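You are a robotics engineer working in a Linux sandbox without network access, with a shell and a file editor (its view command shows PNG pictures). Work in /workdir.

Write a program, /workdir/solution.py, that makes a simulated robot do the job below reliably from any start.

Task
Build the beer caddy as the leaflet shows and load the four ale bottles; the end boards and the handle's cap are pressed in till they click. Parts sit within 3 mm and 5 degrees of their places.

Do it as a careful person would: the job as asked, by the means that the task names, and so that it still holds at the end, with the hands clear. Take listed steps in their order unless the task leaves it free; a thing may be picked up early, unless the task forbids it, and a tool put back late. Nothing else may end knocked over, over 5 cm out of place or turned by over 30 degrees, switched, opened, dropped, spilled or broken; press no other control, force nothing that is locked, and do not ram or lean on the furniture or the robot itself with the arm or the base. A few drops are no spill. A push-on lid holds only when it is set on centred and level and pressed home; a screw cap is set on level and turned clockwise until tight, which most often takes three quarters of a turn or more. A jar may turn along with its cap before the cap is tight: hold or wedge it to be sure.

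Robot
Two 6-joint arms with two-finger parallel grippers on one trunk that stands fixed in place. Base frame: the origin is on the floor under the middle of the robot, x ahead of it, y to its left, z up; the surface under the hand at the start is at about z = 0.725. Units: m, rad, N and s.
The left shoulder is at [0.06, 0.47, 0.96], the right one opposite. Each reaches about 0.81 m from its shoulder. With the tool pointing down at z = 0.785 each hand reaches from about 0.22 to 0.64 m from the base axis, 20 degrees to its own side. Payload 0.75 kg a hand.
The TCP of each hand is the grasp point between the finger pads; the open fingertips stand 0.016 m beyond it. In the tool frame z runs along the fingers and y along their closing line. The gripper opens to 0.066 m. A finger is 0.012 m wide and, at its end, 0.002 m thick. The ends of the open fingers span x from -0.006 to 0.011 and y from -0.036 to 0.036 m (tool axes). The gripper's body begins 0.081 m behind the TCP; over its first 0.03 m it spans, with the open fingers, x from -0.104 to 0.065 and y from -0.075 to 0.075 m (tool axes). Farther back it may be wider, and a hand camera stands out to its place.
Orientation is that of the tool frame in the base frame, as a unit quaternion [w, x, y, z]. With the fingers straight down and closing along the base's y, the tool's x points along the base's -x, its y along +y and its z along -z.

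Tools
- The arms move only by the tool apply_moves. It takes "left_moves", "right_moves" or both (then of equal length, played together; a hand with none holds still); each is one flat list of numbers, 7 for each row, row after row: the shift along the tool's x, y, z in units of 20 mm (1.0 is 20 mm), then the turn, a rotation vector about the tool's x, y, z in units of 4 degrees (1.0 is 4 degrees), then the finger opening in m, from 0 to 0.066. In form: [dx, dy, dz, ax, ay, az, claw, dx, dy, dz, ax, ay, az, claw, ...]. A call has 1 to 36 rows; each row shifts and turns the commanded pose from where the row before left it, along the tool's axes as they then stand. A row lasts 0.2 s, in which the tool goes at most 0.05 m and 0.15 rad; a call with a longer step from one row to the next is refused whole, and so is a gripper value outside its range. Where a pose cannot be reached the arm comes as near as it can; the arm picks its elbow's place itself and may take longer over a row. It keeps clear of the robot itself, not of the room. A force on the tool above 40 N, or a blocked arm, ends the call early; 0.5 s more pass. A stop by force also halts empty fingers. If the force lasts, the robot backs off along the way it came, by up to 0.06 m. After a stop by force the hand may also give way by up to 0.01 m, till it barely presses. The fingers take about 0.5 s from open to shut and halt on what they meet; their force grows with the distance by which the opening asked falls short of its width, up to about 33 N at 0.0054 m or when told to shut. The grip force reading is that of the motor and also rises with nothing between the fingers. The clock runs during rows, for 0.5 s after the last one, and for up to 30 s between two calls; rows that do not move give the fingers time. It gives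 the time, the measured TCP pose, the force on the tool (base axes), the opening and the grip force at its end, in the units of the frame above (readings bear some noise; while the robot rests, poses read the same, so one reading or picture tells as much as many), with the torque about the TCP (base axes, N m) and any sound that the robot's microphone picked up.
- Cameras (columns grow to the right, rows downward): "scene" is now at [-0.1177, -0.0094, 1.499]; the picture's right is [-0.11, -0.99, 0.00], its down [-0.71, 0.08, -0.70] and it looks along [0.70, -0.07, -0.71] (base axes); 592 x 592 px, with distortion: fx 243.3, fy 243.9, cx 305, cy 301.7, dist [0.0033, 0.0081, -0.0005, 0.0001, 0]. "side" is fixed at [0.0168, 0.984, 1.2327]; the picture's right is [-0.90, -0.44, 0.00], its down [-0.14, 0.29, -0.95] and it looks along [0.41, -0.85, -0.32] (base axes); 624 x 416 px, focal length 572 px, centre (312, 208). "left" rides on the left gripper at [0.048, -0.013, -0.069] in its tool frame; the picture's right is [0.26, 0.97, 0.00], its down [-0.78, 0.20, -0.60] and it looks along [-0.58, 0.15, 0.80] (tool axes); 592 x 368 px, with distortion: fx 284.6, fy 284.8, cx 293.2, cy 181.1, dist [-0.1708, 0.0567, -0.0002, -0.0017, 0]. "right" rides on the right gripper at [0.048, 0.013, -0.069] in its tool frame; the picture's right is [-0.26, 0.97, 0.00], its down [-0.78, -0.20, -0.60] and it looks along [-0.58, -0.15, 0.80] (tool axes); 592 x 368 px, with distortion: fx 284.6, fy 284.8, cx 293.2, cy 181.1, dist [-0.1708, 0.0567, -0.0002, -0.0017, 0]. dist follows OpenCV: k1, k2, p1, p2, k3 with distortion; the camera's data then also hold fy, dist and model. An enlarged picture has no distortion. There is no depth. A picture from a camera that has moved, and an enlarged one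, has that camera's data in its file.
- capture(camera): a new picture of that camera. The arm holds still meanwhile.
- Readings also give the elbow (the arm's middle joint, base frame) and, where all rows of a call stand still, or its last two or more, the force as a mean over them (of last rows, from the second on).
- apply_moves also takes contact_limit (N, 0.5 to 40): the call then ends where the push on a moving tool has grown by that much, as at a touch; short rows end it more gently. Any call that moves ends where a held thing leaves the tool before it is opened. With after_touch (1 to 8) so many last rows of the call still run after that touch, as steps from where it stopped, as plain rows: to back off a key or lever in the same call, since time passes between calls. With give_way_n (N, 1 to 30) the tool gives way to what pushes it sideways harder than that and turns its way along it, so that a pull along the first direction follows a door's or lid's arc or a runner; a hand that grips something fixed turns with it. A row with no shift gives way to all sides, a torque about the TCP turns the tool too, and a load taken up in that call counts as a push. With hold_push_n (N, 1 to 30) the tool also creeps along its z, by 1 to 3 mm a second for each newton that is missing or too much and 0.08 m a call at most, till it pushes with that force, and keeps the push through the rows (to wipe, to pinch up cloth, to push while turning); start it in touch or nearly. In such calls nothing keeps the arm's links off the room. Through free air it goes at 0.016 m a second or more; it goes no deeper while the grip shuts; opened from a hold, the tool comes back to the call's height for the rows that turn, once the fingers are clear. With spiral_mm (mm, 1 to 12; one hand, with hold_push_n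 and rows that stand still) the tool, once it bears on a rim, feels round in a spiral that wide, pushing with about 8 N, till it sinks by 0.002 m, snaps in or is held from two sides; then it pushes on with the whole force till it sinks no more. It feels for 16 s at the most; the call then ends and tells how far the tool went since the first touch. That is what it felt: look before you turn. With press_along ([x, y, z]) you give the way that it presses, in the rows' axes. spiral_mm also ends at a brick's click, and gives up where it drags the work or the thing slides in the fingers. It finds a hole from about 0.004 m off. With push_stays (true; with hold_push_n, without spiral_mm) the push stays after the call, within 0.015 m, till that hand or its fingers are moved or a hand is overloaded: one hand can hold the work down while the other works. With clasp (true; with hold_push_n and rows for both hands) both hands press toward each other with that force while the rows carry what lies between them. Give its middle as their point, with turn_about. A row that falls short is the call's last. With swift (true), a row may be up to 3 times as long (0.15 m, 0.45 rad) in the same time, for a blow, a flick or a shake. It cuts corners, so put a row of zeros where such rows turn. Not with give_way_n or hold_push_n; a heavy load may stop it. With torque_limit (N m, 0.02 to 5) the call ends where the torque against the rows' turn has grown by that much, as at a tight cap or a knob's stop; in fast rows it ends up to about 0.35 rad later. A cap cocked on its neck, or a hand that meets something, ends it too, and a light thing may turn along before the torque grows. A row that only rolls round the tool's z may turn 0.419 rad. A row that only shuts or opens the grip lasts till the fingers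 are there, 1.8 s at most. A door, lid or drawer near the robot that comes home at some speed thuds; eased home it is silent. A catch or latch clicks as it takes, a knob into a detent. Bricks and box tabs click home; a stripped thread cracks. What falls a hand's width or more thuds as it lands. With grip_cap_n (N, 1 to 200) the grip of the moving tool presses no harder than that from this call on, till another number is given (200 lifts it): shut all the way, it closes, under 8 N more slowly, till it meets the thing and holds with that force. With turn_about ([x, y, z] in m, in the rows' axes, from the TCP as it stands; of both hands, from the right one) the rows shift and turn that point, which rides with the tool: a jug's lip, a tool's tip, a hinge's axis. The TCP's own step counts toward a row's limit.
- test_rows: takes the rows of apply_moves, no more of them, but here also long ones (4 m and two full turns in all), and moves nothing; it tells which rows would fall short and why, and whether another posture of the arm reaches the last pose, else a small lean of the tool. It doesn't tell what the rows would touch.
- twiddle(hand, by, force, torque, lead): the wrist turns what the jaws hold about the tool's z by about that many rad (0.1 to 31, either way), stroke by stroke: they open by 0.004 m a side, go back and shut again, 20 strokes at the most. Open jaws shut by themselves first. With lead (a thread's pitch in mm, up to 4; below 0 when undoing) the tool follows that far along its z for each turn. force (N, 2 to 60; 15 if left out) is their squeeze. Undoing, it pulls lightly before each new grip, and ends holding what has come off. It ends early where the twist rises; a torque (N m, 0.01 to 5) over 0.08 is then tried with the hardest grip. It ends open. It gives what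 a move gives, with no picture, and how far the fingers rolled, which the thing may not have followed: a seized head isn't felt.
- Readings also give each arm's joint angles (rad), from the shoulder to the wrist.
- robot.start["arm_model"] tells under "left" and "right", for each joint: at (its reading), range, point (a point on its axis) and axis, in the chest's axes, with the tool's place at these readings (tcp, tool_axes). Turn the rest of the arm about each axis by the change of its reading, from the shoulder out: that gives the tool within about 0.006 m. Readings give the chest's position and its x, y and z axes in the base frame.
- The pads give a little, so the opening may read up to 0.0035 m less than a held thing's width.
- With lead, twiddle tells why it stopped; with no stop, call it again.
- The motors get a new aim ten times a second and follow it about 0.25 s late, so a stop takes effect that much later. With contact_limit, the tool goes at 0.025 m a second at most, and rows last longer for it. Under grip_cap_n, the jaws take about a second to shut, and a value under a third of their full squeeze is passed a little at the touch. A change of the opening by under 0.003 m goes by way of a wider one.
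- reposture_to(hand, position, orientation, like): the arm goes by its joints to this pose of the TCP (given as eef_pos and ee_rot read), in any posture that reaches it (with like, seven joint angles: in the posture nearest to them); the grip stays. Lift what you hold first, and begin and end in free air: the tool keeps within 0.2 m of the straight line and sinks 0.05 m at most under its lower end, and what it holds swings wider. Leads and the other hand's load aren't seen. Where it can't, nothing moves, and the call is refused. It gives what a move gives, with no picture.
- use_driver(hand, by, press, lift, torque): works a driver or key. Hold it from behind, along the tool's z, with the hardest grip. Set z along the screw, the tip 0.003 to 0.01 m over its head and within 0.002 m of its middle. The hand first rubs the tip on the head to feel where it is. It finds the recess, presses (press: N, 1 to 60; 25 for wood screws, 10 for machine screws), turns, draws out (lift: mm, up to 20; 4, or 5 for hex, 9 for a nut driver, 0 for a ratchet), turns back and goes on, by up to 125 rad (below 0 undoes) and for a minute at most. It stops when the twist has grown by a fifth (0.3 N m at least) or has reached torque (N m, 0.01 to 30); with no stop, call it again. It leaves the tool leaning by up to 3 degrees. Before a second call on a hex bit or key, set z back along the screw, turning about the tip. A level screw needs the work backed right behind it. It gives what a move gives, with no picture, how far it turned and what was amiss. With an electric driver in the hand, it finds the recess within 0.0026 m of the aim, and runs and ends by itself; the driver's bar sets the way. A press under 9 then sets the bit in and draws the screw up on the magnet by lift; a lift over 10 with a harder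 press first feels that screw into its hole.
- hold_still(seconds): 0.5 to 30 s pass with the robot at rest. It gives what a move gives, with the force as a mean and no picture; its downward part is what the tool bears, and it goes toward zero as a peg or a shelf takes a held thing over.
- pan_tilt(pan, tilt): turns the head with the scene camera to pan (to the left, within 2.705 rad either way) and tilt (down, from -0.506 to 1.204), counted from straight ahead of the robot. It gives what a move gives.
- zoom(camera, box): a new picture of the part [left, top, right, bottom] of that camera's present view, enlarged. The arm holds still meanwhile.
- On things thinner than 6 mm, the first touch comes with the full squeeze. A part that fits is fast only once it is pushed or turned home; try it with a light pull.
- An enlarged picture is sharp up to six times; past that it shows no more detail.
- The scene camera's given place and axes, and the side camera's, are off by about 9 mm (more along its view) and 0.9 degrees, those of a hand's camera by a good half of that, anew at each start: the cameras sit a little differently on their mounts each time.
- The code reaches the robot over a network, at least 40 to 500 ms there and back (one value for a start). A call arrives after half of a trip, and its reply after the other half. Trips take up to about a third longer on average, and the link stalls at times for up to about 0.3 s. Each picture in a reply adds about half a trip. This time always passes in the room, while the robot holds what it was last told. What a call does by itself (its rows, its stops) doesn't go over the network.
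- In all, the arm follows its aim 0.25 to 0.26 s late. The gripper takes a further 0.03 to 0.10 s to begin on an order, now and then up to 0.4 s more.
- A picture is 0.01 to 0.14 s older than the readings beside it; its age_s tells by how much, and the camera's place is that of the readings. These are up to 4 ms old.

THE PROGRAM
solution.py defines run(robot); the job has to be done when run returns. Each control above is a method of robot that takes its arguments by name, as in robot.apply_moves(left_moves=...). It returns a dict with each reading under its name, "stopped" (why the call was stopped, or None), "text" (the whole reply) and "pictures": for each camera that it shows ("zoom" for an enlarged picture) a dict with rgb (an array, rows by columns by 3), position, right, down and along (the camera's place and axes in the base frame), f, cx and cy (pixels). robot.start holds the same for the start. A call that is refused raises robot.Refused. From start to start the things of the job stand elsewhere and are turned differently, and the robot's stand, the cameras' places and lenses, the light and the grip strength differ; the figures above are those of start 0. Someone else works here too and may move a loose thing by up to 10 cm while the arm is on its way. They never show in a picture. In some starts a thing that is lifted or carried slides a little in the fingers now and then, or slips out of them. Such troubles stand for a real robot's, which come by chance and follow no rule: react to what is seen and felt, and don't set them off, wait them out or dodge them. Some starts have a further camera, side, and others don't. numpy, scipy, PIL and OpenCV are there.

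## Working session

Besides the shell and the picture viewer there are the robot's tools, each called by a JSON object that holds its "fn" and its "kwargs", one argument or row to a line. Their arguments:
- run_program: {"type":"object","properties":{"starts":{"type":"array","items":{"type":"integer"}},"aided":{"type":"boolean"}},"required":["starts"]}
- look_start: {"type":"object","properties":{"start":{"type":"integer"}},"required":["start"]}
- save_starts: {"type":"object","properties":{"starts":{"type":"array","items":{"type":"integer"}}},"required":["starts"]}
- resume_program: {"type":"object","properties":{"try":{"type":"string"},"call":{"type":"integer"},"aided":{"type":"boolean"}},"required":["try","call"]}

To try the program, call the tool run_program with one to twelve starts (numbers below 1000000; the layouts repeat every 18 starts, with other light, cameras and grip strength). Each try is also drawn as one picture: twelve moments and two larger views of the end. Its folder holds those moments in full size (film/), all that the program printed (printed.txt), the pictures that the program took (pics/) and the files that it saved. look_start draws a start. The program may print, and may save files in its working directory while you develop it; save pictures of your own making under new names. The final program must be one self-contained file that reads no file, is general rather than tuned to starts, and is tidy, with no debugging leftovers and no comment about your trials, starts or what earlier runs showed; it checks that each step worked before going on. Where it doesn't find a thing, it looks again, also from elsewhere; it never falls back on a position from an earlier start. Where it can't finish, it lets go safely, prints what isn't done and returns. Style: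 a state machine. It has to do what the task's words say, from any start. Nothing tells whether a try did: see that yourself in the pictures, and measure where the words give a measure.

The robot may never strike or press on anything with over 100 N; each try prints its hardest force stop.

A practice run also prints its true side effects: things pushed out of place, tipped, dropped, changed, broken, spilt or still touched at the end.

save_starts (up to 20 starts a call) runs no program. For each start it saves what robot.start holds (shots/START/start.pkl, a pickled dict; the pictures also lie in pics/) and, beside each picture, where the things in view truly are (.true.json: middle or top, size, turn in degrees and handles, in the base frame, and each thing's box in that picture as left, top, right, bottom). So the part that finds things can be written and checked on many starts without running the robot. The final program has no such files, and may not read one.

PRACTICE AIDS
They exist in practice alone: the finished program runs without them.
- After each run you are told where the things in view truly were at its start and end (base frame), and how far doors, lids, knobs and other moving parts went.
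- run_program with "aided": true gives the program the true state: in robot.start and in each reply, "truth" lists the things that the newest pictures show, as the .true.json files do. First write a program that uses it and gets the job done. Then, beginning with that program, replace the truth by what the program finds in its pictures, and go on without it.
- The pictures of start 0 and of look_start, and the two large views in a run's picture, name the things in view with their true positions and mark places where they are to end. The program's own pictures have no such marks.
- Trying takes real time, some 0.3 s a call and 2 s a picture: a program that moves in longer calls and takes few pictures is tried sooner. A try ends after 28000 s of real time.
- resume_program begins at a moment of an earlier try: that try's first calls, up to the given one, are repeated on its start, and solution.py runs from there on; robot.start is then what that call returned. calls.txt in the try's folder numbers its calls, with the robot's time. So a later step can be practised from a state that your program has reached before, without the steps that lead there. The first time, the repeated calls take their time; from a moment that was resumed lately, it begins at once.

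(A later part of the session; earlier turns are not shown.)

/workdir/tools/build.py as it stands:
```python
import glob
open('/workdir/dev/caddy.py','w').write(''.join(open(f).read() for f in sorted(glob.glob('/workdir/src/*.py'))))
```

```bash
cd /workdir; ls; wc -l src/*.py; ls runs | tail -20; cat dev/live.py; cat tools/sum.py; cat tools/ed.py
```

```text
dev
pics
runs
shots
solution.py
src
start0
tools
   144 src/a_math.py
   318 src/b_shapes.py
   114 src/c_picture.py
    66 src/d_linkage.py
   243 src/e_belief.py
   281 src/f_arm.py
   167 src/g_scene.py
   150 src/h_search.py
   203 src/i_plan.py
   445 src/j_skill.py
   242 src/k_job.py
  2373 total
038_start26
038_start27
038_start29
038_start32
038_start34
038_start35
038_start43
038_start48
039_start37
039_start38
039_start45
039_start47
040_start40
040_start44
040_start50
040_start51
040_start52
040_start56
040_start63
040_start65
"""runs the job with logging, saving of states, and optional truth"""
from off import *
import glob
def log_methods():
    def wrap(cls,name,after):
        f=getattr(cls,name)
        def g(self,*a,**k):
            r=f(self,*a,**k); after(self,*a); return r
        setattr(cls,name,g)
    def w(T,*a):
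        e=rotvec((T.part.seen_from(T.host)@inv(T.seat))[:3,:3])/DEG
        print('  watch',Rec.cur.n,'off',*(T.offsets()*1e3).round(1),'rot',e.round(1),'doubt',(T.part.doubt(T.host,shift(T.lead))*1e3).round(1)[:3],'caddy',(T.host.T[:2,3]*1e3).round(1),(rotvec(T.host.T[:3,:3])[2]/DEG).round(1))
    wrap(Transfer,'watch',w)
    wrap(Arm,'grip',lambda a,o:print('  grip',a.side,Rec.cur.n,o,'->',round(a.width*1e3,1)))
    wrap(Transfer,'hook',lambda T,*a:print('  hook',Rec.cur.n,a[2]*1e3,a[3]*1e3))
    wrap(Transfer,'wiggle',lambda T,*a:print('  wiggle',a[0]*1e3//.1/10,a[1],a[3]*1e3))
    def seated(T):
        m=shift(T.part.shape.middle()); print('  seated?',(twist_of(inv(T.seat@m)@T.part.seen_from(T.host)@m)/[MM,MM,MM,DEG,DEG,DEG]).round(1))
    wrap(Transfer,'is_seated',seated)
    _t=Scene.track
    def track(S,pic,part,members):
        b=part.seen_from(pic.camera)@shift(part.shape.middle()); SH.clear(); r=_t(S,pic,part,members)
        d=twist_of(inv(b)@part.seen_from(pic.camera)@shift(part.shape.middle()))
        print('      see',Rec.cur.n,pic.camera.name,part.name,'ok' if r else 'NO',' '.join(SH),'moved %.1f mm %.1f deg'%(norm(d[:3])*1e3,norm(d[3:])/DEG)); return r
    Scene.track=track; _r=Fit.run
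    def run(F):
        s=_r(F); SH.append('%.2f/%d/z%.0f'%(s or 0,len(F.outline),norm(F.moved))); return s
    Fit.run=run
SH=[]; VERBOSE[0]=False; log_methods()
def near_truth(J,part):
    c=[T for k,T in truth_objs(list(J.scene.robot.truth)+[dict(name='parts rack',centre=[9,9,9],yaw=0)]) if k==part.name]
    return c and min(c,key=lambda T:norm(T[:3,3]-part.world()[:3,3]))
_g=Search.guesses
def _guesses(Q,c,m):
    for T,s in _g(Q,c,m): Q.G.append((T[:2,3]*1e3).round().astype(int).tolist()+[int(s*100)]); yield T,s
_s=Search.spot
def _spot(Q,c,p):
    Q.G=[]; SH.clear(); shs=[]; _l=Scene.look
    def look(*a): shs.extend(SH); return _l(*a)
    Scene.look=look; r=_s(Q,c,p); Scene.look=_l
    print('   spot',Rec.cur.n,c.picture.camera.name,p.name,r and (p.T[:2,3]*1e3).round(),*[str(g).replace(' ','')+s[:4] for g,s in zip(Q.G[:3],shs or SH)]); return r
Search.guesses=_guesses; Search.spot=_spot
def go(robot,cls=Job,resume=None,stop=None,prep=None):
    if resume:
        Rec(robot,resume[1]); J=pickle.load(open(glob.glob('/workdir/runs/%s*/state_%d.pkl'%resume)[0],'rb'))
        for p in J.scene.parts: p.shape=SHAPES[p.name]
        if J.transfer: J.transfer.grips=GRIPS[J.transfer.part.name]
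    else: J=cls(Rec(robot))
    if prep: prep(J)
    R=Rec.cur; out=R.out
    try:
        while J.state is not State.DONE:
            T=J.transfer; extra=''
            if J.state in (State.GRASP,State.HAND_OVER): extra=' > '.join('%s%s z%s'%(h.arm.side[0],(h.grip[:3,3]*1e3).round().astype(int),(h.at@h.grip)[:3,2].round(1))+str(h.posture().round(1)) for h in T.holds)
            print(J.state.name,'call',R.n,'t',round(R.t),'cpu',round(time.process_time()),T and (T.title or 'aside '+T.part.name),extra)
            pickle.dump(J,open('state_%d.pkl'%R.n,'wb'))
            if stop and stop(J) or os.path.exists('/workdir/STOP'): break
            J.step()
    except Exception:
        import traceback; traceback.print_exc(file=sys.stdout); traceback.print_exc(limit=-1,file=out)
    print('END',J.state.name,'call',R.n,'t',round(R.t),'cpu',round(time.process_time()),'finished',len(J.finished)); print(J.state.name,len(J.finished),file=out)
import sys,glob,re,os
runs=sorted(glob.glob('/workdir/runs/*')); tag=sys.argv[1] if len(sys.argv)>1 else os.path.basename(runs[-1])[:3]
for d in glob.glob('/workdir/runs/%s*'%tag):
    print('==',os.path.basename(d)); cur=None; out=[]
    def flush():
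        if cur: out.append('%s@%s[%s]'%(cur[0].replace('the ','').replace('end ',''),cur[1],cur[2]))
    for l in open(d+'/log.txt'):
        m=re.match(r'([A-Z_]+) call (\d+) t (\d+) cpu \d+ (.*?)( [lr]\[.*)?\s*$',l)
        if m:
            if m[1] in('LOCATE',): flush(); cur=[m[4],m[2],'']
            if m[1]=='HAND_OVER': cur[2]+='>'
        elif l.startswith('  hook'): cur[2]+='h'
        elif l.startswith('  wiggle'): cur[2]+='w'
        elif 'snap' in l and 'None' in l: cur[2]+='*'
        elif re.match('[A-Z_]+: ',l) or '!!' in l or l.startswith(('END','Not done','Trace')) or 'Error' in l:
            if cur: cur[2]+='{%s}'%l.strip()[:130]
            else: out.append(l.strip()[:130])
    flush(); print(' '.join(out))
def sub(name,a,b,n=1):
    import glob; path=name if '/' in name else glob.glob('/workdir/src/%s*'%name)[0]
    s=open(path).read(); assert a in s,(path,a); open(path,'w').write(s.replace(a,b,n))
def between(name,a,b,new):
    """replace from a up to (not including) b"""
    import glob; path=name if '/' in name else glob.glob('/workdir/src/%s*'%name)[0]
    s=open(path).read(); i=s.index(a); j=s.index(b,i+1) if b else len(s); open(path,'w').write(s[:i]+new+s[j:])
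import atexit,os; atexit.register(lambda:os.system('python3 /workdir/tools/build.py'))
```

```bash
cd /workdir; cat src/k_job.py
```

```text
# ---------------------------------------------------------------- the job

LEAFLET = [
    ("the right end board", "board", BoardFitting, shift((0, -0.082, 0.009))),
    ("the left end board", "board", BoardFitting, shift((0, 0.082, 0.009))),
    ("the back slat", "slat", SlatFitting, shift((0.0787, 0, 0.063))),
    ("the front slat", "slat", SlatFitting, shift((-0.0787, 0, 0.063))),
    ("the handle", "handle", HandleFitting, HANDLE_SEAT),
    ("the handle's cap", "cap", CapFitting, HANDLE_SEAT @ CAP_ON_HANDLE),
    ("the back left bottle", "bottle", BottleFitting, shift((0.041, 0.035, 0.008))),
    ("the back right bottle", "bottle", BottleFitting, shift((0.041, -0.035, 0.008))),
    ("the front left bottle", "bottle", BottleFitting, shift((-0.041, 0.035, 0.008))),
    ("the front right bottle", "bottle", BottleFitting, shift((-0.041, -0.035, 0.008))),
]

RACK_PLACES = [("slat", shift((-0.04, 0, 0.008))), ("slat", shift((0.005, 0, 0.008))),
               ("board", pose(rot(np.pi / 2 * Z), (0.052, 0, 0.008))), ("board", pose(rot(np.pi / 2 * Z), (0.102, 0, 0.008))),
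               ("handle", pose(rot(np.pi / 2 * X), (-0.095, 0.085, 0.026)))]

State = enum.Enum("State", "FIND_BASE CALIBRATE FIND_PARTS CHOOSE LOCATE PLAN GRASP HAND_OVER CARRY FIT RELEASE CHECK "
                           "INSPECT RECOVER GIVE_UP DONE")


class Job:
    """The state machine. Each state is a method of the same name that returns the next state."""

    def __init__(self, robot):
        self.scene, self.state = Scene(robot), State.FIND_BASE
        self.base, self.rack, self.brink, *_ = self.scene.lost = [
            self.scene.add(name) for name in ("base", "rack", "brink", *["bottle"] * 4, "cap")]
        for name, place in RACK_PLACES:
            self.scene.add(name, self.rack, place)
        self.station = self.transfer = self.checker = None
        self.finished, self.setbacks = {}, 0

    def step(self):
        try:
            self.state = getattr(self, self.state.name.lower())()
        except (Setback, self.scene.robot.Refused) as trouble:
            print(f"{self.state.name}: {trouble}")
            self.setbacks += 1
            self.state = State.RECOVER if self.setbacks < 8 else State.GIVE_UP

    def loose(self, *names):
        """The parts of these kinds that are still to be built in, the nearest first."""
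        built_in = [transfer.part for transfer in self.finished.values()]
        return sorted((part for part in self.scene.parts if part.name in names and part not in built_in),
                      key=lambda part: part.middle()[0] - 0.3 * part.middle()[1])

    def find(self, part):
        """Makes sure of where a part is, and searches for it if it isn't where it was."""
        scene, arm = self.scene, self.scene.free_arm(part.middle())
        if part not in scene.lost:
            scene.other(arm).retire()
            scene.unsettle(part, 1, 0.5)
            if scene.view(arm, part).all() or scene.view(arm, part, unlike=[arm.q]).all():
                return
            if part.parent:
                self.find(part.parent)
                if scene.view(arm, part).all():
                    return
        Search(scene, [part], part.middle()).run([arm.camera, *scene.fixed])

    def find_base(self):
        scene = self.scene
        for arm in scene.arms:
            picture = scene.snap(arm.camera, apply(arm.tool.world(), arm.fingers.shape.edges[:, :3]), 0.012)
            scene.belief.fit(picture, [arm.fingers], list, 0.5)
        Search(scene, [self.base]).run([] if self.setbacks else scene.fixed)
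        return State.CALIBRATE

    def calibrate(self):
        """Each arm learns its errors from views of the base."""
        scene = self.scene
        for arm in scene.arms:
            scene.other(arm).retire()
            tried, good = [], 0
            while arm.slop and good < 4:
                good += scene.view(arm, self.base, distances=(0.28, 0.46), heights=(50, 88), unlike=tried[-3:]).all()
                tried.append(arm.q)
                if len(tried) > good + 3:
                    raise Setback("the base isn't seen where it was")
            arm.slop = 0
        return State.FIND_PARTS

    def find_parts(self):
        """Finds the rest of the kit and the bench's front edge, and picks the station where both hands can build."""
        scene = self.scene
        for camera in scene.fixed:
            scene.look(camera, self.base)
        for name in ("brink", "rack", "bottle", "cap"):
            missing = [part for part in scene.named(name) if part in scene.lost]
            if missing:
                Search(scene, missing).run([scene.right.camera] if name == "brink" else scene.fixed)
            for part in missing if name != "brink" else []:
                self.find(part)
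            scene.room[0, 3] = self.brink.world()[0, 3]
        front, rack_y = scene.room[:2, 3] = scene.room[0, 3], self.rack.middle()[1]
        self.station = shift((max(front + 0.098, 0.34), np.clip(0, rack_y - 0.25, rack_y - 0.218), BENCH_Z))
        return State.CHOOSE

    def choose(self):
        """Takes up the next thing to do: making room, moving the base within reach, or a step of the leaflet."""
        scene = self.scene
        if "the base" not in self.finished:
            for part in self.loose("bottle") + self.loose("cap"):
                if self.station_gap(part.name, part.middle()) < -0.005:
                    if not self.put_aside(part):
                        raise Setback(f"there is no place to put the {part.name} aside")
                    return State.LOCATE
            self.transfer = Transfer(scene, "the base", self.base, None, self.station)
            return State.LOCATE
        self.base.relabel(self.station)
        for title, name, kind, seat in LEAFLET:
            if title not in self.finished:
                self.transfer = kind(scene, title, self.loose(name)[0], self.base, seat)
                return State.LOCATE
        return State.INSPECT

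    def station_gap(self, name, spots):
        """How far a part that stands at these spots keeps out of the room needed for building."""
        half = (0.15, 0.165) if name == "bottle" else (0.135, 0.15)
        return (np.abs(spots - self.station[:3, 3])[..., :2] - half).max(-1)

    def free_spots(self, part):
        """Spots on the bench, to the right of the station, where the part could wait; the best first."""
        room, radius = self.scene.room, part.shape.corners[:, 0].max()
        spots = apply(room, list(itertools.product(np.arange(0.015 + radius, 0.295, 0.01), np.arange(-0.56, -0.1, 0.01), [0])))
        gaps = np.min([np.abs(apply(inv(self.base.world()), spots)[:, :2]).max(1) - 0.1 - radius,
                       spots[:, 1] - room[1, 3] + 0.59 - radius,
                       self.station_gap(part.name, spots) + 0.015,
                       *(np.linalg.norm((spots - other.middle())[:, :2], axis=1) - 0.03 - radius
                         for other in self.loose("bottle", "cap") if other is not part)], 0)
        ways = np.linalg.norm((spots - part.middle())[:, :2], axis=1)
        costs = ways - 6 * np.minimum(gaps, 0.05) + spots[:, 0] * (1 if part.name == "cap" else -1)
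        costs[(gaps < 0.015) | (ways < 0.04) | (spots[:, 1] > self.station[1, 3] - 0.09)] = np.inf
        while np.isfinite(costs.min()):
            spot = spots[costs.argmin()]
            costs[np.linalg.norm(spots - spot, axis=1) < 0.035] = np.inf
            yield shift(spot)

    def put_aside(self, part, helps=lambda: True):
        """Takes up moving the part to a free spot where that helps; tells whether there is one."""
        was, options = part.T, []
        for rank, spot in enumerate(itertools.islice(self.free_spots(part), 14)):
            part.T = spot
            useful = helps()
            part.T = was
            transfer = Transfer(self.scene, None, part, None, spot)
            if useful and transfer.plan():
                options.append((transfer.cost + 0.7 * rank, transfer))
                if transfer.cost < 4 or len(options) == 4:
                    break
        if options:
            self.transfer = min(options, key=lambda option: option[0])[1]
        return bool(options)

    def locate(self):
        self.find(self.transfer.part)
        return State.PLAN

    def plan(self):
        transfer = self.transfer
        if transfer.plan():
            if not transfer.arm:
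                return State.GRASP
            return State.CARRY if len(transfer.holds) == 1 else State.HAND_OVER
        bottles = [part for part in self.loose("bottle") if part is not transfer.part]
        if bottles and not transfer.arm and transfer.plan(ignore=bottles):
            for count in range(1, len(bottles) + 1):
                for first, *others in itertools.permutations(bottles, count):
                    if transfer.plan([first, *others]) and self.put_aside(first, lambda: transfer.plan(others)):
                        return State.LOCATE
        raise Setback(f"there is no way to move the {transfer.part.name}")

    def grasp(self):
        self.transfer.grasp()
        return State.PLAN

    def hand_over(self):
        self.transfer.hand_over()
        return State.PLAN

    def carry(self):
        self.transfer.carry()
        return State.FIT

    def fit(self):
        self.transfer.fit()
        return State.RELEASE

    def release(self):
        self.checker = self.transfer.release()
        return State.CHECK

    def check(self):
        transfer = self.transfer
        if not transfer.check(self.checker):
            raise Setback(f"the {transfer.part.name} doesn't sit in its place")
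        if transfer.title:
            self.finished[transfer.title], self.setbacks = transfer, 0
        return State.CHOOSE

    def inspect(self):
        for arm in self.scene.arms:
            arm.retire()
        return State.DONE

    def recover(self):
        """Frees the hands, finds out where things are now and takes the step up again."""
        scene, transfer = self.scene, self.transfer
        if self.station is None:
            return State.FIND_BASE
        if transfer is None:
            return State.CHOOSE
        transfer.stand_clear()
        if transfer.arm:
            if transfer.has_clicked():
                return State.RELEASE
            transfer.withdraw()
            scene.unsettle(transfer.part, 4, 5)
            scene.look(transfer.arm.camera, transfer.part)
            scene.view(scene.other(transfer.arm), transfer.part)
        else:
            self.find(transfer.part)
        if transfer.host:
            self.find(transfer.host)
        if not transfer.arm and transfer.is_seated():
            transfer.part.attach(transfer.host)
            self.checker = scene.free_arm(transfer.part.middle())
            return State.CHECK
        return State.PLAN

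    def give_up(self):
        print("Not done:", ", ".join(title for title, *_ in LEAFLET if title not in self.finished))
        return State.DONE


def run(robot):
    job = Job(robot)
    while job.state is not State.DONE:
        job.step()
```

```bash
cd /workdir; cat src/h_search.py
```

```text
# ---------------------------------------------------------------- finding things

def grid(xs, ys, zs):
    return np.array(list(itertools.product(xs, ys, zs))) * MM


def circle(radius, z):
    return turns(10)[:, :3, 0] * radius * MM + z * MM * Z


# Colours against the bench's, as the logarithms of red over green, green over blue and brightness, with their spreads.
COLOURS = dict(wood=((0, -0.02, -0.08), (0.08, 0.1, 0.4)), brown=((0, -0.21, -0.4), (0.08, 0.08, 0.27)),
               green=((-0.38, -0.23, -0.7), (0.19, 0.12, 0.5)), red=((0.7, -0.26, -0.38), (0.42, 0.18, 0.55)),
               glass=((-0.06, -0.26, -0.65), (0.14, 0.13, 0.42)), grey=((-0.24, -0.36, -0.05), (0.09, 0.11, 0.4)))

# Points of each thing that show a colour, or (False) don't.
PATCHES = dict(
    brink=[("wood", True, grid((6, 14), range(-220, 221, 20), [0])),
           ("wood", False, grid((-6, -14, -30), range(-220, 221, 20), [0]))],
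    base=[("brown", True, grid(range(-84, 85, 56), range(-87, 88, 58), [20])),
          ("brown", False, np.vstack([grid((-112, 112), (-70, 0, 70), [10]), grid((-70, 0, 70), (-116, 116), [10])]))],
    rack=[("grey", True, grid((-118, -67, -18, 28, 77, 118), (-88, -65, 65, 88), [8]))],
    board=[("wood", True, np.vstack([grid((-60, 0, 60), [0], (30, 90)), grid([0], [0], (130, 165, 202))]))],
    slat=[("green", True, grid([0], range(-90, 91, 20), [34]))],
    handle=[("brown", True, grid([0], [0], [-6]))],
    cap=[("brown", True, circle(6, 10)), ("wood", True, circle(25, 8))],
    bottle=[("red", True, circle(4, 203)), ("glass", True, np.vstack([circle(20, 125), circle(4, 160)]))])

GOOD_COLOURS = dict(brink=0.6, base=0.3, rack=0.25, board=0.3, slat=0.4, handle=0.4, cap=0.45, bottle=0.5)

# The poses in which each thing may rest on the bench.
RESTS = dict(brink=turns(1), base=turns(36)[:18], rack=turns(36), cap=turns(1), bottle=turns(1),
             board=turns(36) @ pose(rot(np.pi / 2 * X), (0, 0.1, 0.006)),
             slat=turns(36) @ pose(rot(np.pi / 2 * Y), (-0.02, 0, 0.004)),
             handle=turns(36) @ pose(rot(92.2 * DEG * X), (0, 0, 0.015)))


class Colouring:
    """How well the pixels of a picture match each colour."""

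    def __init__(self, picture, bench):
        self.picture, self.back = picture, inv(picture.camera.world())
        tints = np.dstack([-np.diff(picture.log), picture.log.mean(2)])
        shown = tints[self.cells(bench)]
        tints -= np.median(shown[shown[:, 1] >= np.percentile(shown[:, 1], 70)], 0)
        self.matches = {name: np.pad(1 / (1 + (((tints - mean) / spread) ** 2).sum(2)[1:-1, 1:-1] ** 2), 1,
                                     constant_values=0.2) for name, (mean, spread) in COLOURS.items()}

    def cells(self, points):
        pixels = np.rint(np.clip(self.picture.project(apply(self.back, points)), 0, self.picture.size - 1)).astype(int)
        return pixels[..., 1], pixels[..., 0]

    def scores(self, members, rest, spots):
        """How well the colours bear out that the first member, with the others on it, rests at each spot."""
        shares = []
        for member in members:
            for colour, shown, points in PATCHES[member.name]:
                points = apply(rest @ member.seen_from(members[0]), points)
                share = self.matches[colour][self.cells(spots[:, None] + points)].mean(1)
                shares.append(share if shown else (1 - share) ** 2)
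        return np.prod(shares, 0) ** (1 / len(shares))


class Search:
    """Looks for things of a kind anywhere on the bench: colours suggest places, and the edges have to bear them out."""

    SPOTS = grid(range(190, 690, 6), range(-480, 480, 6), [BENCH_Z / MM])

    def __init__(self, scene, parts, near=None):
        self.scene, self.parts, self.odds = scene, parts, np.ones(len(self.SPOTS))
        scene.lost += [part for part in parts if part not in scene.lost]
        self.taken = Obstacles(TRUNK.hulls + [hull for part in scene.known() for hull in part.hulls()])
        if near is not None:
            self.odds = 0.05 + np.exp(-(np.linalg.norm((self.SPOTS - near)[:, :2], axis=1) / 0.13) ** 4)
        free = self.taken.gaps(np.c_[self.SPOTS + 0.005 * Z, np.zeros(len(self.SPOTS))]) > 0
        self.unseen = self.odds * free * (self.SPOTS[:, 0] > scene.room[0, 3])

    def missing(self):
        return [part for part in self.parts if part in self.scene.lost]

    def run(self, cameras):
        """Tries these cameras from where they are, then the free hands' cameras from one place after another."""
        for camera in itertools.chain(cameras, self.round_trip()):
            self.scan(camera)
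            if not self.missing():
                return
        raise Setback(f"a {self.parts[0].name} isn't found")

    def round_trip(self):
        """Takes a hand's camera to the stretch of bench that is most worth a look, again and again."""
        scene, some, tried = self.scene, self.SPOTS[::23], []
        for _ in range(8):
            focus = some[(np.exp(-(cdist(some, some) / 0.14) ** 2) @ self.unseen[::23]).argmax()]
            arm, probe = scene.free_arm(focus), self.missing()[0]
            probe.T = shift(focus) @ RESTS[probe.name][0]
            self.unseen[np.linalg.norm(self.SPOTS - focus, axis=1) < 0.15] *= 0.7
            scene.other(arm).retire()
            arm.travel(scene.vantage(arm, [probe], distances=(0.3, 0.48), heights=(45, 88), unlike=tried[-2:]))
            tried.append(arm.q)
            yield arm.camera

    def scan(self, camera):
        scene, size = self.scene, np.ptp(self.parts[0].shape.corners, axis=0)
        shown, back, blinds = self.unseen > 0.1 * self.unseen.max(), inv(camera.world()), scene.blinds(camera)
        for height in (0.01, size[2]):
            seen = apply(back, self.SPOTS[shown] + height * Z)
            shown[shown] = camera.lens.shows(seen) & ~hidden(blinds, ZERO, seen)
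            if shown.sum() < 100:
                return
        picture = scene.snap(camera, np.vstack([self.SPOTS[shown], self.SPOTS[shown] + size[2] * Z]), size.max() / 2)
        colouring = Colouring(picture, self.SPOTS[shown])
        self.unseen[shown] *= 0.3
        while self.missing() and self.spot(colouring, self.missing()[0]):
            pass

    def guesses(self, colouring, members):
        """The free poses that the colours suggest, each with its score; the best first."""
        rests, balls = RESTS[members[0].name], members[0].shape.balls
        scores = np.array([colouring.scores(members, rest, self.SPOTS) for rest in rests]) * self.odds ** 0.05
        least = GOOD_COLOURS[members[0].name]
        while scores.max() > least:
            rest, spot = np.unravel_index(scores.argmax(), scores.shape)
            T, score = shift(self.SPOTS[spot]) @ rests[rest], scores.max()
            alike = [angle_between(T, other) < 25 * DEG for other in rests]
            scores[np.ix_(alike, np.abs(self.SPOTS - self.SPOTS[spot]).max(1) < 0.02)] = 0
            if not len(balls) or self.taken.gaps(moved(balls, T)).min() > -6 * MM:
                least = max(least, 0.65 * score)
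                yield T, score

    def spot(self, colouring, part):
        """Tells whether the part is in the picture, and is still there in an enlarged one."""
        scene, picture, members = self.scene, colouring.picture, self.scene.family(part)
        guesses, start, results = list(itertools.islice(self.guesses(colouring, members), 8)), scene.belief.save(), []
        scene.lost.remove(part)
        for T, score in guesses:
            part.reset(None, T, spread_of(0.5, 0.2))
            scene.unsettle(part, 7, 5)
            share = scene.fit(picture, members, 0) or 0
            if share > GOOD_FIT[part.name] + 0.1:
                results.append((share + 0.5 * score, scene.belief.save()))
            scene.belief.restore(start)
        if results:
            scene.belief.restore(max(results, key=lambda result: result[0])[1])
            if scene.look(picture.camera, part).all():
                return True
        scene.belief.restore(start)
        scene.lost.append(part)
        return False
```

```bash
cd /workdir; cat src/g_scene.py src/i_plan.py
```

```text
# ---------------------------------------------------------------- the scene

class Scene:
    """The arms, the parts and the room, and the calls to the robot that keep them up to date."""

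    def __init__(self, robot):
        self.robot, self.belief = robot, Belief()
        self.left, self.right = self.arms = Arm(self, "left"), Arm(self, "right")
        self.fixed = [Camera(self.belief, name, picture, None, lens_pose(picture), spread_of((7, 7, 12), 0.8))
                      for name, picture in robot.start["pictures"].items() if name in ("scene", "side")]
        self.parts, self.lost, self.room, self.clicks = [], [], shift((0.2, 0.2, BENCH_Z)), 0

    def other(self, arm):
        return self.right if arm is self.left else self.left

    def free_arm(self, point):
        """The arm on the point's side, unless it holds something."""
        arm = self.left if point[1] > 0 else self.right
        return self.other(arm) if arm.held else arm

    def holder(self, part):
        return next((arm for arm in self.arms if arm.held is part), None)

    def add(self, name, parent=None, T=np.eye(4), spread=spread_of(1.2, 0.7)):
        self.parts.append(Part(self.belief, name, SHAPES[name], parent, T, spread))
        return self.parts[-1]

    def named(self, name):
        return [part for part in self.parts if part.name == name]

    def family(self, part):
        """The part with all that is mounted on it."""
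        return [part] + [member for child in self.parts if child.parent is part for member in self.family(child)]

    def known(self):
        return [part for part in self.parts if not any(part in self.family(lost) for lost in self.lost)]

    def play(self, rows):
        """Plays each arm's rows together."""
        count = max(map(len, rows.values()))
        rows = {arm: own + [[0] * 6 + [arm.claw]] * (count - len(own)) for arm, own in rows.items()}
        for first in range(0, count, 36):
            reply = self.robot.apply_moves(
                **{arm.side + "_moves": np.ravel(own[first:first + 36]).tolist() for arm, own in rows.items()})
            self.clicks += str(reply.get("heard")).count("snap")
            for arm in self.arms:
                arm.note(reply)
            if reply["stopped"] or "out of reach" in reply["text"]:
                for arm in rows:
                    arm.restart(arm.reading)
                raise Setback(reply["stopped"] or "out of reach")

    def obstacles(self, arm=None, ignore=()):
        """The room and the parts; for one arm, the other one too. What is lost may stand anywhere."""
        hulls = placed(ROOM.hulls, self.room) + TRUNK.hulls
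        for part in self.known():
            if part not in ignore and not (arm and arm.held is part):
                hulls += part.hulls()
        if self.lost:
            hulls += placed(ANYWHERE.hulls, self.room)
        if arm is None:
            return Obstacles(hulls)
        other = self.other(arm)
        return Obstacles(hulls, other.balls(np.array([other.q, *other.bound_for]), hand_balls(other.width)))

    def screens(self, camera):
        """All that may hide something from the camera, apart from the hand that bears it."""
        things = self.known() + [arm for arm in self.arms if arm.camera is not camera]
        return placed(SHELF.hulls, self.room) + [hull for thing in things for hull in thing.hulls()]

    def snap(self, camera, points, border):
        """A picture from the camera, enlarged to these points."""
        data = self.robot.zoom(camera=camera.name, box=camera.box(points, border))["pictures"]["zoom"]
        for arm in self.arms:
            if arm.camera is camera:
                arm.read(lens_pose(data) @ inv(arm.mount))
        return Picture(data, camera)

    def blinds(self, camera):
        """The hulls that hide things from the camera, in its frame."""
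        fingers = [hull for arm in self.arms if arm.camera is camera for hull in arm.fingers.hulls()]
        return placed(self.screens(camera) + fingers, inv(camera.world()))

    def fit(self, picture, parts, least):
        return self.belief.fit(picture, parts, lambda: self.blinds(picture.camera), least)

    def unsettle(self, part, mm, degrees):
        """Allows for a part's having moved: in the fingers, or on what it stands on."""
        if self.holder(part):
            part.loosen(spread_of((mm, mm / 3, mm), (degrees / 2, degrees, degrees / 2)), inv(part.T))
        elif part.parent is None:
            part.loosen(spread_of((mm, mm, 0), (0, 0, degrees)), inv(part.world()) @ shift(part.middle()))
        else:
            part.loosen(spread_of(mm, degrees), shift(part.shape.middle()))

    def track(self, picture, part, members):
        """Fits a part with its members, allowing for more and more motion; tells whether that worked."""
        good, start, results = GOOD_FIT[part.name], self.belief.save(), []
        for mm, degrees in ((0.15, 0.1), (2, 2), (6, 7)):
            self.unsettle(part, mm, degrees)
            share = self.fit(picture, members, 0) or 0
            results.append((share - 0.015 * mm, self.belief.save()))
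            self.belief.restore(start)
            if share > good + 0.2:
                break
        share, state = max(results, key=lambda result: result[0])
        self.belief.restore(state if share >= good else start)
        return share >= good

    def look(self, camera, *parts):
        """Takes a picture of the parts and tells for each whether it was there."""
        families = [[part] + [member for member in self.family(part) if member not in parts] for part in parts]
        points = np.vstack([member.corners() for members in families for member in members])
        doubt = max(norm(part.doubt(camera)[:3]) for part in parts)
        picture = self.snap(camera, points, 0.008 + 2 * doubt)
        return np.array([self.track(picture, members[0], members) for members in families])

    def view(self, arm, *parts, **wishes):
        """Takes the arm's camera to where it sees the parts well and looks at them."""
        arm.travel(self.vantage(arm, parts, **wishes))
        return self.look(arm.camera, *parts)

    def vantage(self, arm, parts, focus=None, distances=(0.17, 0.36), heights=(20, 75), unlike=()):
        """The tool pose, unlike some postures, from which a part, or one against another, is measured best."""
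        random, focus = self.belief.random, parts[-1].middle() if focus is None else focus
        bearing, roll = random.uniform(-np.pi, np.pi, (2, 4000))
        height = random.uniform(*heights, 4000) * DEG
        poses = np.tile(np.eye(4), (4000, 1, 1))
        poses[:, :3, :3] = Rotation.from_euler("ZYZ", np.c_[bearing, np.pi / 2 + height, roll]).as_matrix()
        poses[:, :3, 3] = focus - random.uniform(*distances, (4000, 1)) * poses[:, :3, 2]
        postures = arm.posture(poses @ turn(-0.2 * X) @ inv(arm.camera.T))
        postures = postures[(arm.linkage.slack(postures) > 0.12) & (np.abs(postures[:, 3]) < 2)]
        for q in unlike:
            postures = postures[np.abs(postures - q).max(1) > 0.7]
        postures = postures[np.argsort(np.abs(postures - arm.q).max(1) + random.uniform(0, 2, len(postures)))][:400]
        postures = postures[arm.clearance(postures, self.obstacles(arm), arm.hand()) > 0.035][:30]
        if not len(postures):
            raise Setback(f"the {arm.side} arm has no place to look from")
        screens, fingers = self.screens(arm.camera), placed(arm.fingers.shape.hulls, inv(arm.camera.T))
        costs = []
        for q in postures:
            back = inv(arm.pose_at(q) @ arm.camera.T)
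            error = expected_error(arm.camera, back, parts, focus, placed(screens, back) + fingers)
            costs.append(np.log(error) + 0.15 * np.abs(q - arm.q).max())
        return arm.pose_at(postures[np.argmin(costs)])

    def witnesses(self, parts, focus):
        """The better one of the fixed cameras, if it can measure one part against another."""
        errors = [expected_error(camera, inv(camera.world()), parts, focus, self.blinds(camera)) for camera in self.fixed]
        return [self.fixed[np.argmin(errors)]] if min(errors) < 10 * MM else []


def expected_error(camera, back, parts, focus, blinds):
    """How well a picture would tell where a part is at focus, or one against another."""
    wanted = np.hstack([sign * adjoint(shift(-focus) @ part.world()) * part.measurable
                        for sign, part in zip((1, -1), parts)])
    wanted[3:] *= 0.08
    outline = Outline(camera.lens, [part.shape for part in parts], [back @ part.world() for part in parts], blinds)
    normal = np.diag(np.tile(spread_of(5, 2), len(parts)) ** -2)
    if len(outline):
        normal += outline.information(outline.apart, outline.apart)[0]
    return np.sqrt(np.trace(wanted @ np.linalg.solve(normal, wanted.T)))


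GOOD_FIT = dict(brink=0.6, base=0.65, board=0.65, slat=0.62, rack=0.6, handle=0.6, cap=0.55, bottle=0.5)


# ---------------------------------------------------------------- grips and plans

LIFTS = dict(base=0.025, board=0.06, slat=0.045, handle=0.04, cap=0.03, bottle=0.03)


@dataclasses.dataclass
class Grips:
    """Tool poses on a part, what each costs, the part's width there, and how far to open and stand back."""
    poses: np.ndarray
    costs: np.ndarray
    width: float
    opening: float
    back: float

    def swept(self, grip):
        """Balls round the open hand on its way to a grip."""
        hand = hand_balls(self.opening)
        return np.vstack([moved(hand, grip @ shift(-back * Z)) for back in (0, self.back / 2, self.back)])


def pinches(name, width, opening, closings, down, spots, tilts, cost, reach=0, back=40):
    """Grips at each spot, with the tool tilted about the closing line, either way round."""
    poses, costs = [], []
    for closing, spot, tilt, flip in itertools.product(closings, spots, tilts, (1, -1)):
        along = rot(tilt * DEG * closing) @ down
        axes = np.array([np.cross(flip * closing, along), flip * closing, along])
        poses.append(pose(axes.T, np.array(spot) * MM) @ shift((-2.7 * MM, 0, -reach * MM)))
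        costs.append(cost(*spot, abs(tilt)))
    grips = Grips(np.array(poses), np.array(costs), width * MM, opening * MM, back * MM)
    if name is None:
        return grips
    free = Obstacles(SHAPES[name].hulls).gaps(np.array([grips.swept(grip) for grip in poses])).min(1) > 1.5 * MM
    return dataclasses.replace(grips, poses=grips.poses[free], costs=grips.costs[free])


GRIPS = dict(
    base=pinches(None, 46, 62, unit([(41, 35, 0), (-41, 35, 0)]), -Z, [(0, 0, 14)], range(-30, 31, 10),
                 lambda x, y, z, tilt: tilt / 60, reach=16),
    board=pinches("board", 12, 28, [Y], -Z, [(0, 0, 160)] + [(side * x, 0, z) for side in (1, -1)
                                                            for x, z in ((12, 155), (25, 140), (42, 112))],
                  range(-90, 91, 15), lambda x, y, z, tilt: abs(x) / 40 + tilt / 300, back=70),
    slat=pinches("slat", 8, 26, [X], -Z, [(0, y, 31) for y in range(-60, 61, 15)], range(-70, 71, 10),
                 lambda x, y, z, tilt: abs(y) / 60 + tilt / 300, reach=3),
    handle=pinches("handle", 30, 48, [X], Z, [(0, 0, -6)], range(20, 101, 10),
                   lambda x, y, z, tilt: abs(tilt - 60) / 200, reach=4),
    cap=pinches("cap", 30, 48, [X], -Z, [(0, 0, 11)], range(0, 51, 10),
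                lambda x, y, z, tilt: tilt / 200, reach=9),
    bottle=pinches("bottle", 26, 46, [X], -Z, [(0, 0, 160), (0, 0, 184), (0, 0, 199)], range(20, 81, 10),
                   lambda x, y, z, tilt: abs(tilt - 55) / 100 + abs(z - 184) / 50, reach=5, back=50))
POKES = pinches(None, 0, 5, [X], Z, [(0, 0, -13.2)], range(0, 41, 10), lambda x, y, z, tilt: tilt / 40, reach=16.5)


@dataclasses.dataclass
class Berth:
    """Where a part is to go or lies: equally good poses on a host, and the hand's way in, as shifts from them."""
    host: Part
    seats: np.ndarray
    entry: list

    def axes(self):
        return self.host.world() if self.host else np.eye(4)

    def world(self, seat, offset=ZERO):
        return self.axes() @ shift(offset) @ seat

    def gate(self, seat):
        return self.world(seat, self.entry[0])


@dataclasses.dataclass
class Hold:
    """An arm's grip on a part that stands at a pose."""
    arm: Arm
    grip: np.ndarray
    at: np.ndarray

    def posture(self, offset=ZERO):
        return self.arm.posture(shift(offset) @ self.at @ self.grip)


@dataclasses.dataclass
class Plan:
    """One hold, or two with a handover between them, and the seat that the last one gets to."""
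    cost: float
    holds: list
    seat: np.ndarray


class Planner:
    """Finds the holds that take one part from where it is to a berth."""

    HANDOVER_COST = 1.5

    def __init__(self, scene, part, berth, grips, lift=ZERO, ignore=()):
        self.scene, self.part, self.berth, self.grips, self.lift = scene, part, berth, grips, lift
        self.holder, self.obstacles = scene.holder(part), scene.obstacles(ignore=[*scene.family(part), *ignore])

    def strain(self, arm, berth, grips):
        """How awkward each grip is at each seat and on the way in; infinite where it can't be done."""
        hand = hand_balls(self.grips.opening)
        tools = [berth.world(berth.seats, offset)[:, None] @ grips for offset in berth.entry]
        weights = [[WEIGHTS[self.part.name]]] * len(tools) + [[0], [0]]
        tools += [tools[-1] @ shift(-back * Z) for back in (self.grips.back / 2, self.grips.back)]
        postures = arm.posture(np.reshape(tools, (len(tools), -1, 4, 4)))
        slack = arm.linkage.slack(postures, np.array(weights)).min(0)
        least_slack, least_gap = (0, -5 * MM) if arm is self.holder else (0.03, 0)
        gaps = np.where((slack > least_slack) & (np.ptp(postures, axis=0).max(1) < 1.5), 1.0, -1.0)
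        for some in postures:
            alive = gaps > least_gap
            gaps[alive] = np.minimum(gaps[alive], arm.clearance(some[alive], self.obstacles, hand))
        costs = (8 * np.maximum(0.55 - slack, 0) ** 2 + 15 * np.maximum(0.2 - slack, 0)
                 + 0.15 * np.abs(postures[0, :, 3]) + 2 * np.maximum(1 - gaps / 0.02, 0) ** 2)
        return np.where(gaps > least_gap, costs, np.inf).reshape(len(berth.seats), -1)

    def takings(self, arm):
        """The poses of the part, the grips that the arm can take on it and the cost of each pair."""
        if self.holder:
            poses, grips = self.part.world()[None], inv(self.part.T)[None]
            costs = np.full((1, 1), 0 if arm is self.holder else np.inf)
        else:
            poses, grips = self.part.world() @ SYMMETRIES[self.part.name], self.grips.poses
            costs = 0.7 * self.strain(arm, Berth(None, poses, [self.lift, ZERO]), grips) + self.grips.costs
        usable = np.isfinite(costs).any(0)
        return poses, grips[usable], costs[:, usable]

    def passable(self, hold, goal, offset=ZERO):
        hand = np.vstack([hand_balls(self.grips.width), moved(self.part.shape.balls, inv(hold.grip))])
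        ends = hold.posture(offset), hold.arm.posture(goal @ hold.grip)
        return Route(hold.arm, ends, self.obstacles, hand, self.part).find()

    def transit(self, arm, starts, goals, grips):
        """What it costs to carry the part from each start to each goal with each grip."""
        change = arm.posture(starts[:, None] @ grips)[:, None] - arm.posture(goals[:, None] @ grips)
        return 0.1 * np.linalg.norm(change, axis=3) + 5 * np.maximum(np.abs(change[..., 3] + change[..., 5]) - 3, 0)

    def direct(self, arm, poses, grips, taking):
        """The plans in which the arm does it all."""
        seats = self.berth.seats
        costs = (taking[:, None] + self.transit(arm, poses, self.berth.gate(seats), grips)
                 + 1.5 * self.strain(arm, self.berth, grips))
        for grip, cost in zip(grips, np.moveaxis(costs, 2, 0)):
            start, seat = np.unravel_index(cost.argmin(), cost.shape)
            yield Plan(cost.min(), [Hold(arm, grip, poses[start])], seats[seat])

    def meetings(self):
        """Upright poses of the part in free air between the arms."""
        random, shape = self.scene.belief.random, self.part.shape
        upright = self.berth.world(self.berth.seats[0])[:3, :3]
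        poses = np.array([pose(rot(random.uniform(0, 2 * np.pi) * Z) @ upright,
                               random.uniform((0.22, -0.06, 0.9), (0.38, 0.06, 1.06))) @ shift(-shape.middle())
                          for _ in range(300)])
        room = self.obstacles.gaps(np.array([moved(shape.balls, T) for T in poses])).min(1)
        return Berth(None, poses[np.argsort(-np.minimum(room, 0.04), kind="stable")[:60]], [ZERO])

    def relayed(self, giver, poses, grips, taking):
        """The best plans in which the giver hands the part to the other arm."""
        taker, meeting, seats, plans = self.scene.other(giver), self.meetings(), self.berth.seats, []
        putting = 1.5 * self.strain(taker, self.berth, self.grips.poses) + 2 * self.grips.costs
        usable = np.isfinite(putting).any(0)
        if not usable.any():
            return plans
        seconds = self.grips.poses[usable]
        giving = (taking[:, None] + self.transit(giver, poses, meeting.seats, grips)
                  + 0.5 * self.strain(giver, meeting, grips))
        getting = (putting[:, None, usable] + self.transit(taker, self.berth.gate(seats), meeting.seats, seconds)
                   + 0.5 * self.strain(taker, meeting, seconds))
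        passing = giving.min(0)[:, :, None] + getting.min(0)[:, None]
        costs = passing.min(0) + self.HANDOVER_COST
        for depth, least in ((0, 0.025), (-0.04, 0.06), (-0.1, 0.09)):
            costs[cdist(grips @ [0, 0, depth, 1], seconds @ [0, 0, depth, 1]) < least] = np.inf
        for first, second in zip(*np.unravel_index(np.argsort(costs, None)[:400], costs.shape)):
            if np.isinf(costs[first, second]) or len(plans) == 20:
                break
            gap = ball_gap(self.grips.swept(grips[first]), self.grips.swept(seconds[second]))
            if gap > 0.006:
                place = passing[:, first, second].argmin()
                holds = [Hold(giver, grips[first], poses[giving[:, place, first].argmin()]),
                         Hold(taker, seconds[second], meeting.seats[place])]
                plans.append(Plan(costs[first, second] + 100 * max(0.016 - gap, 0), holds,
                                  seats[getting[:, place, second].argmin()]))
        return plans

    def workable(self, plans):
        """The cheapest of the plans that has a free way."""
        for plan in sorted(plans, key=lambda plan: plan.cost)[:4]:
            goals = [hold.at for hold in plan.holds[1:]] + [self.berth.gate(plan.seat)]
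            offsets = ZERO if self.holder else self.lift, ZERO
            if np.isfinite(plan.cost) and all(map(self.passable, plan.holds, goals, offsets)):
                return plan
        return None

    def best(self):
        takings = [(arm, *self.takings(arm)) for arm in self.scene.arms]
        takings = [taking for taking in takings if len(taking[2])]
        directs = [plan for taking in takings for plan in self.direct(*taking)]
        easy = self.workable([plan for plan in directs if plan.cost < 2 * self.HANDOVER_COST])
        if easy:
            return easy
        relays = [plan for taking in takings for plan in self.relayed(*taking)]
        groups = sorted((directs, relays), key=lambda plans: min((plan.cost for plan in plans), default=0))
        return self.workable(groups[0]) or self.workable(groups[1])
```

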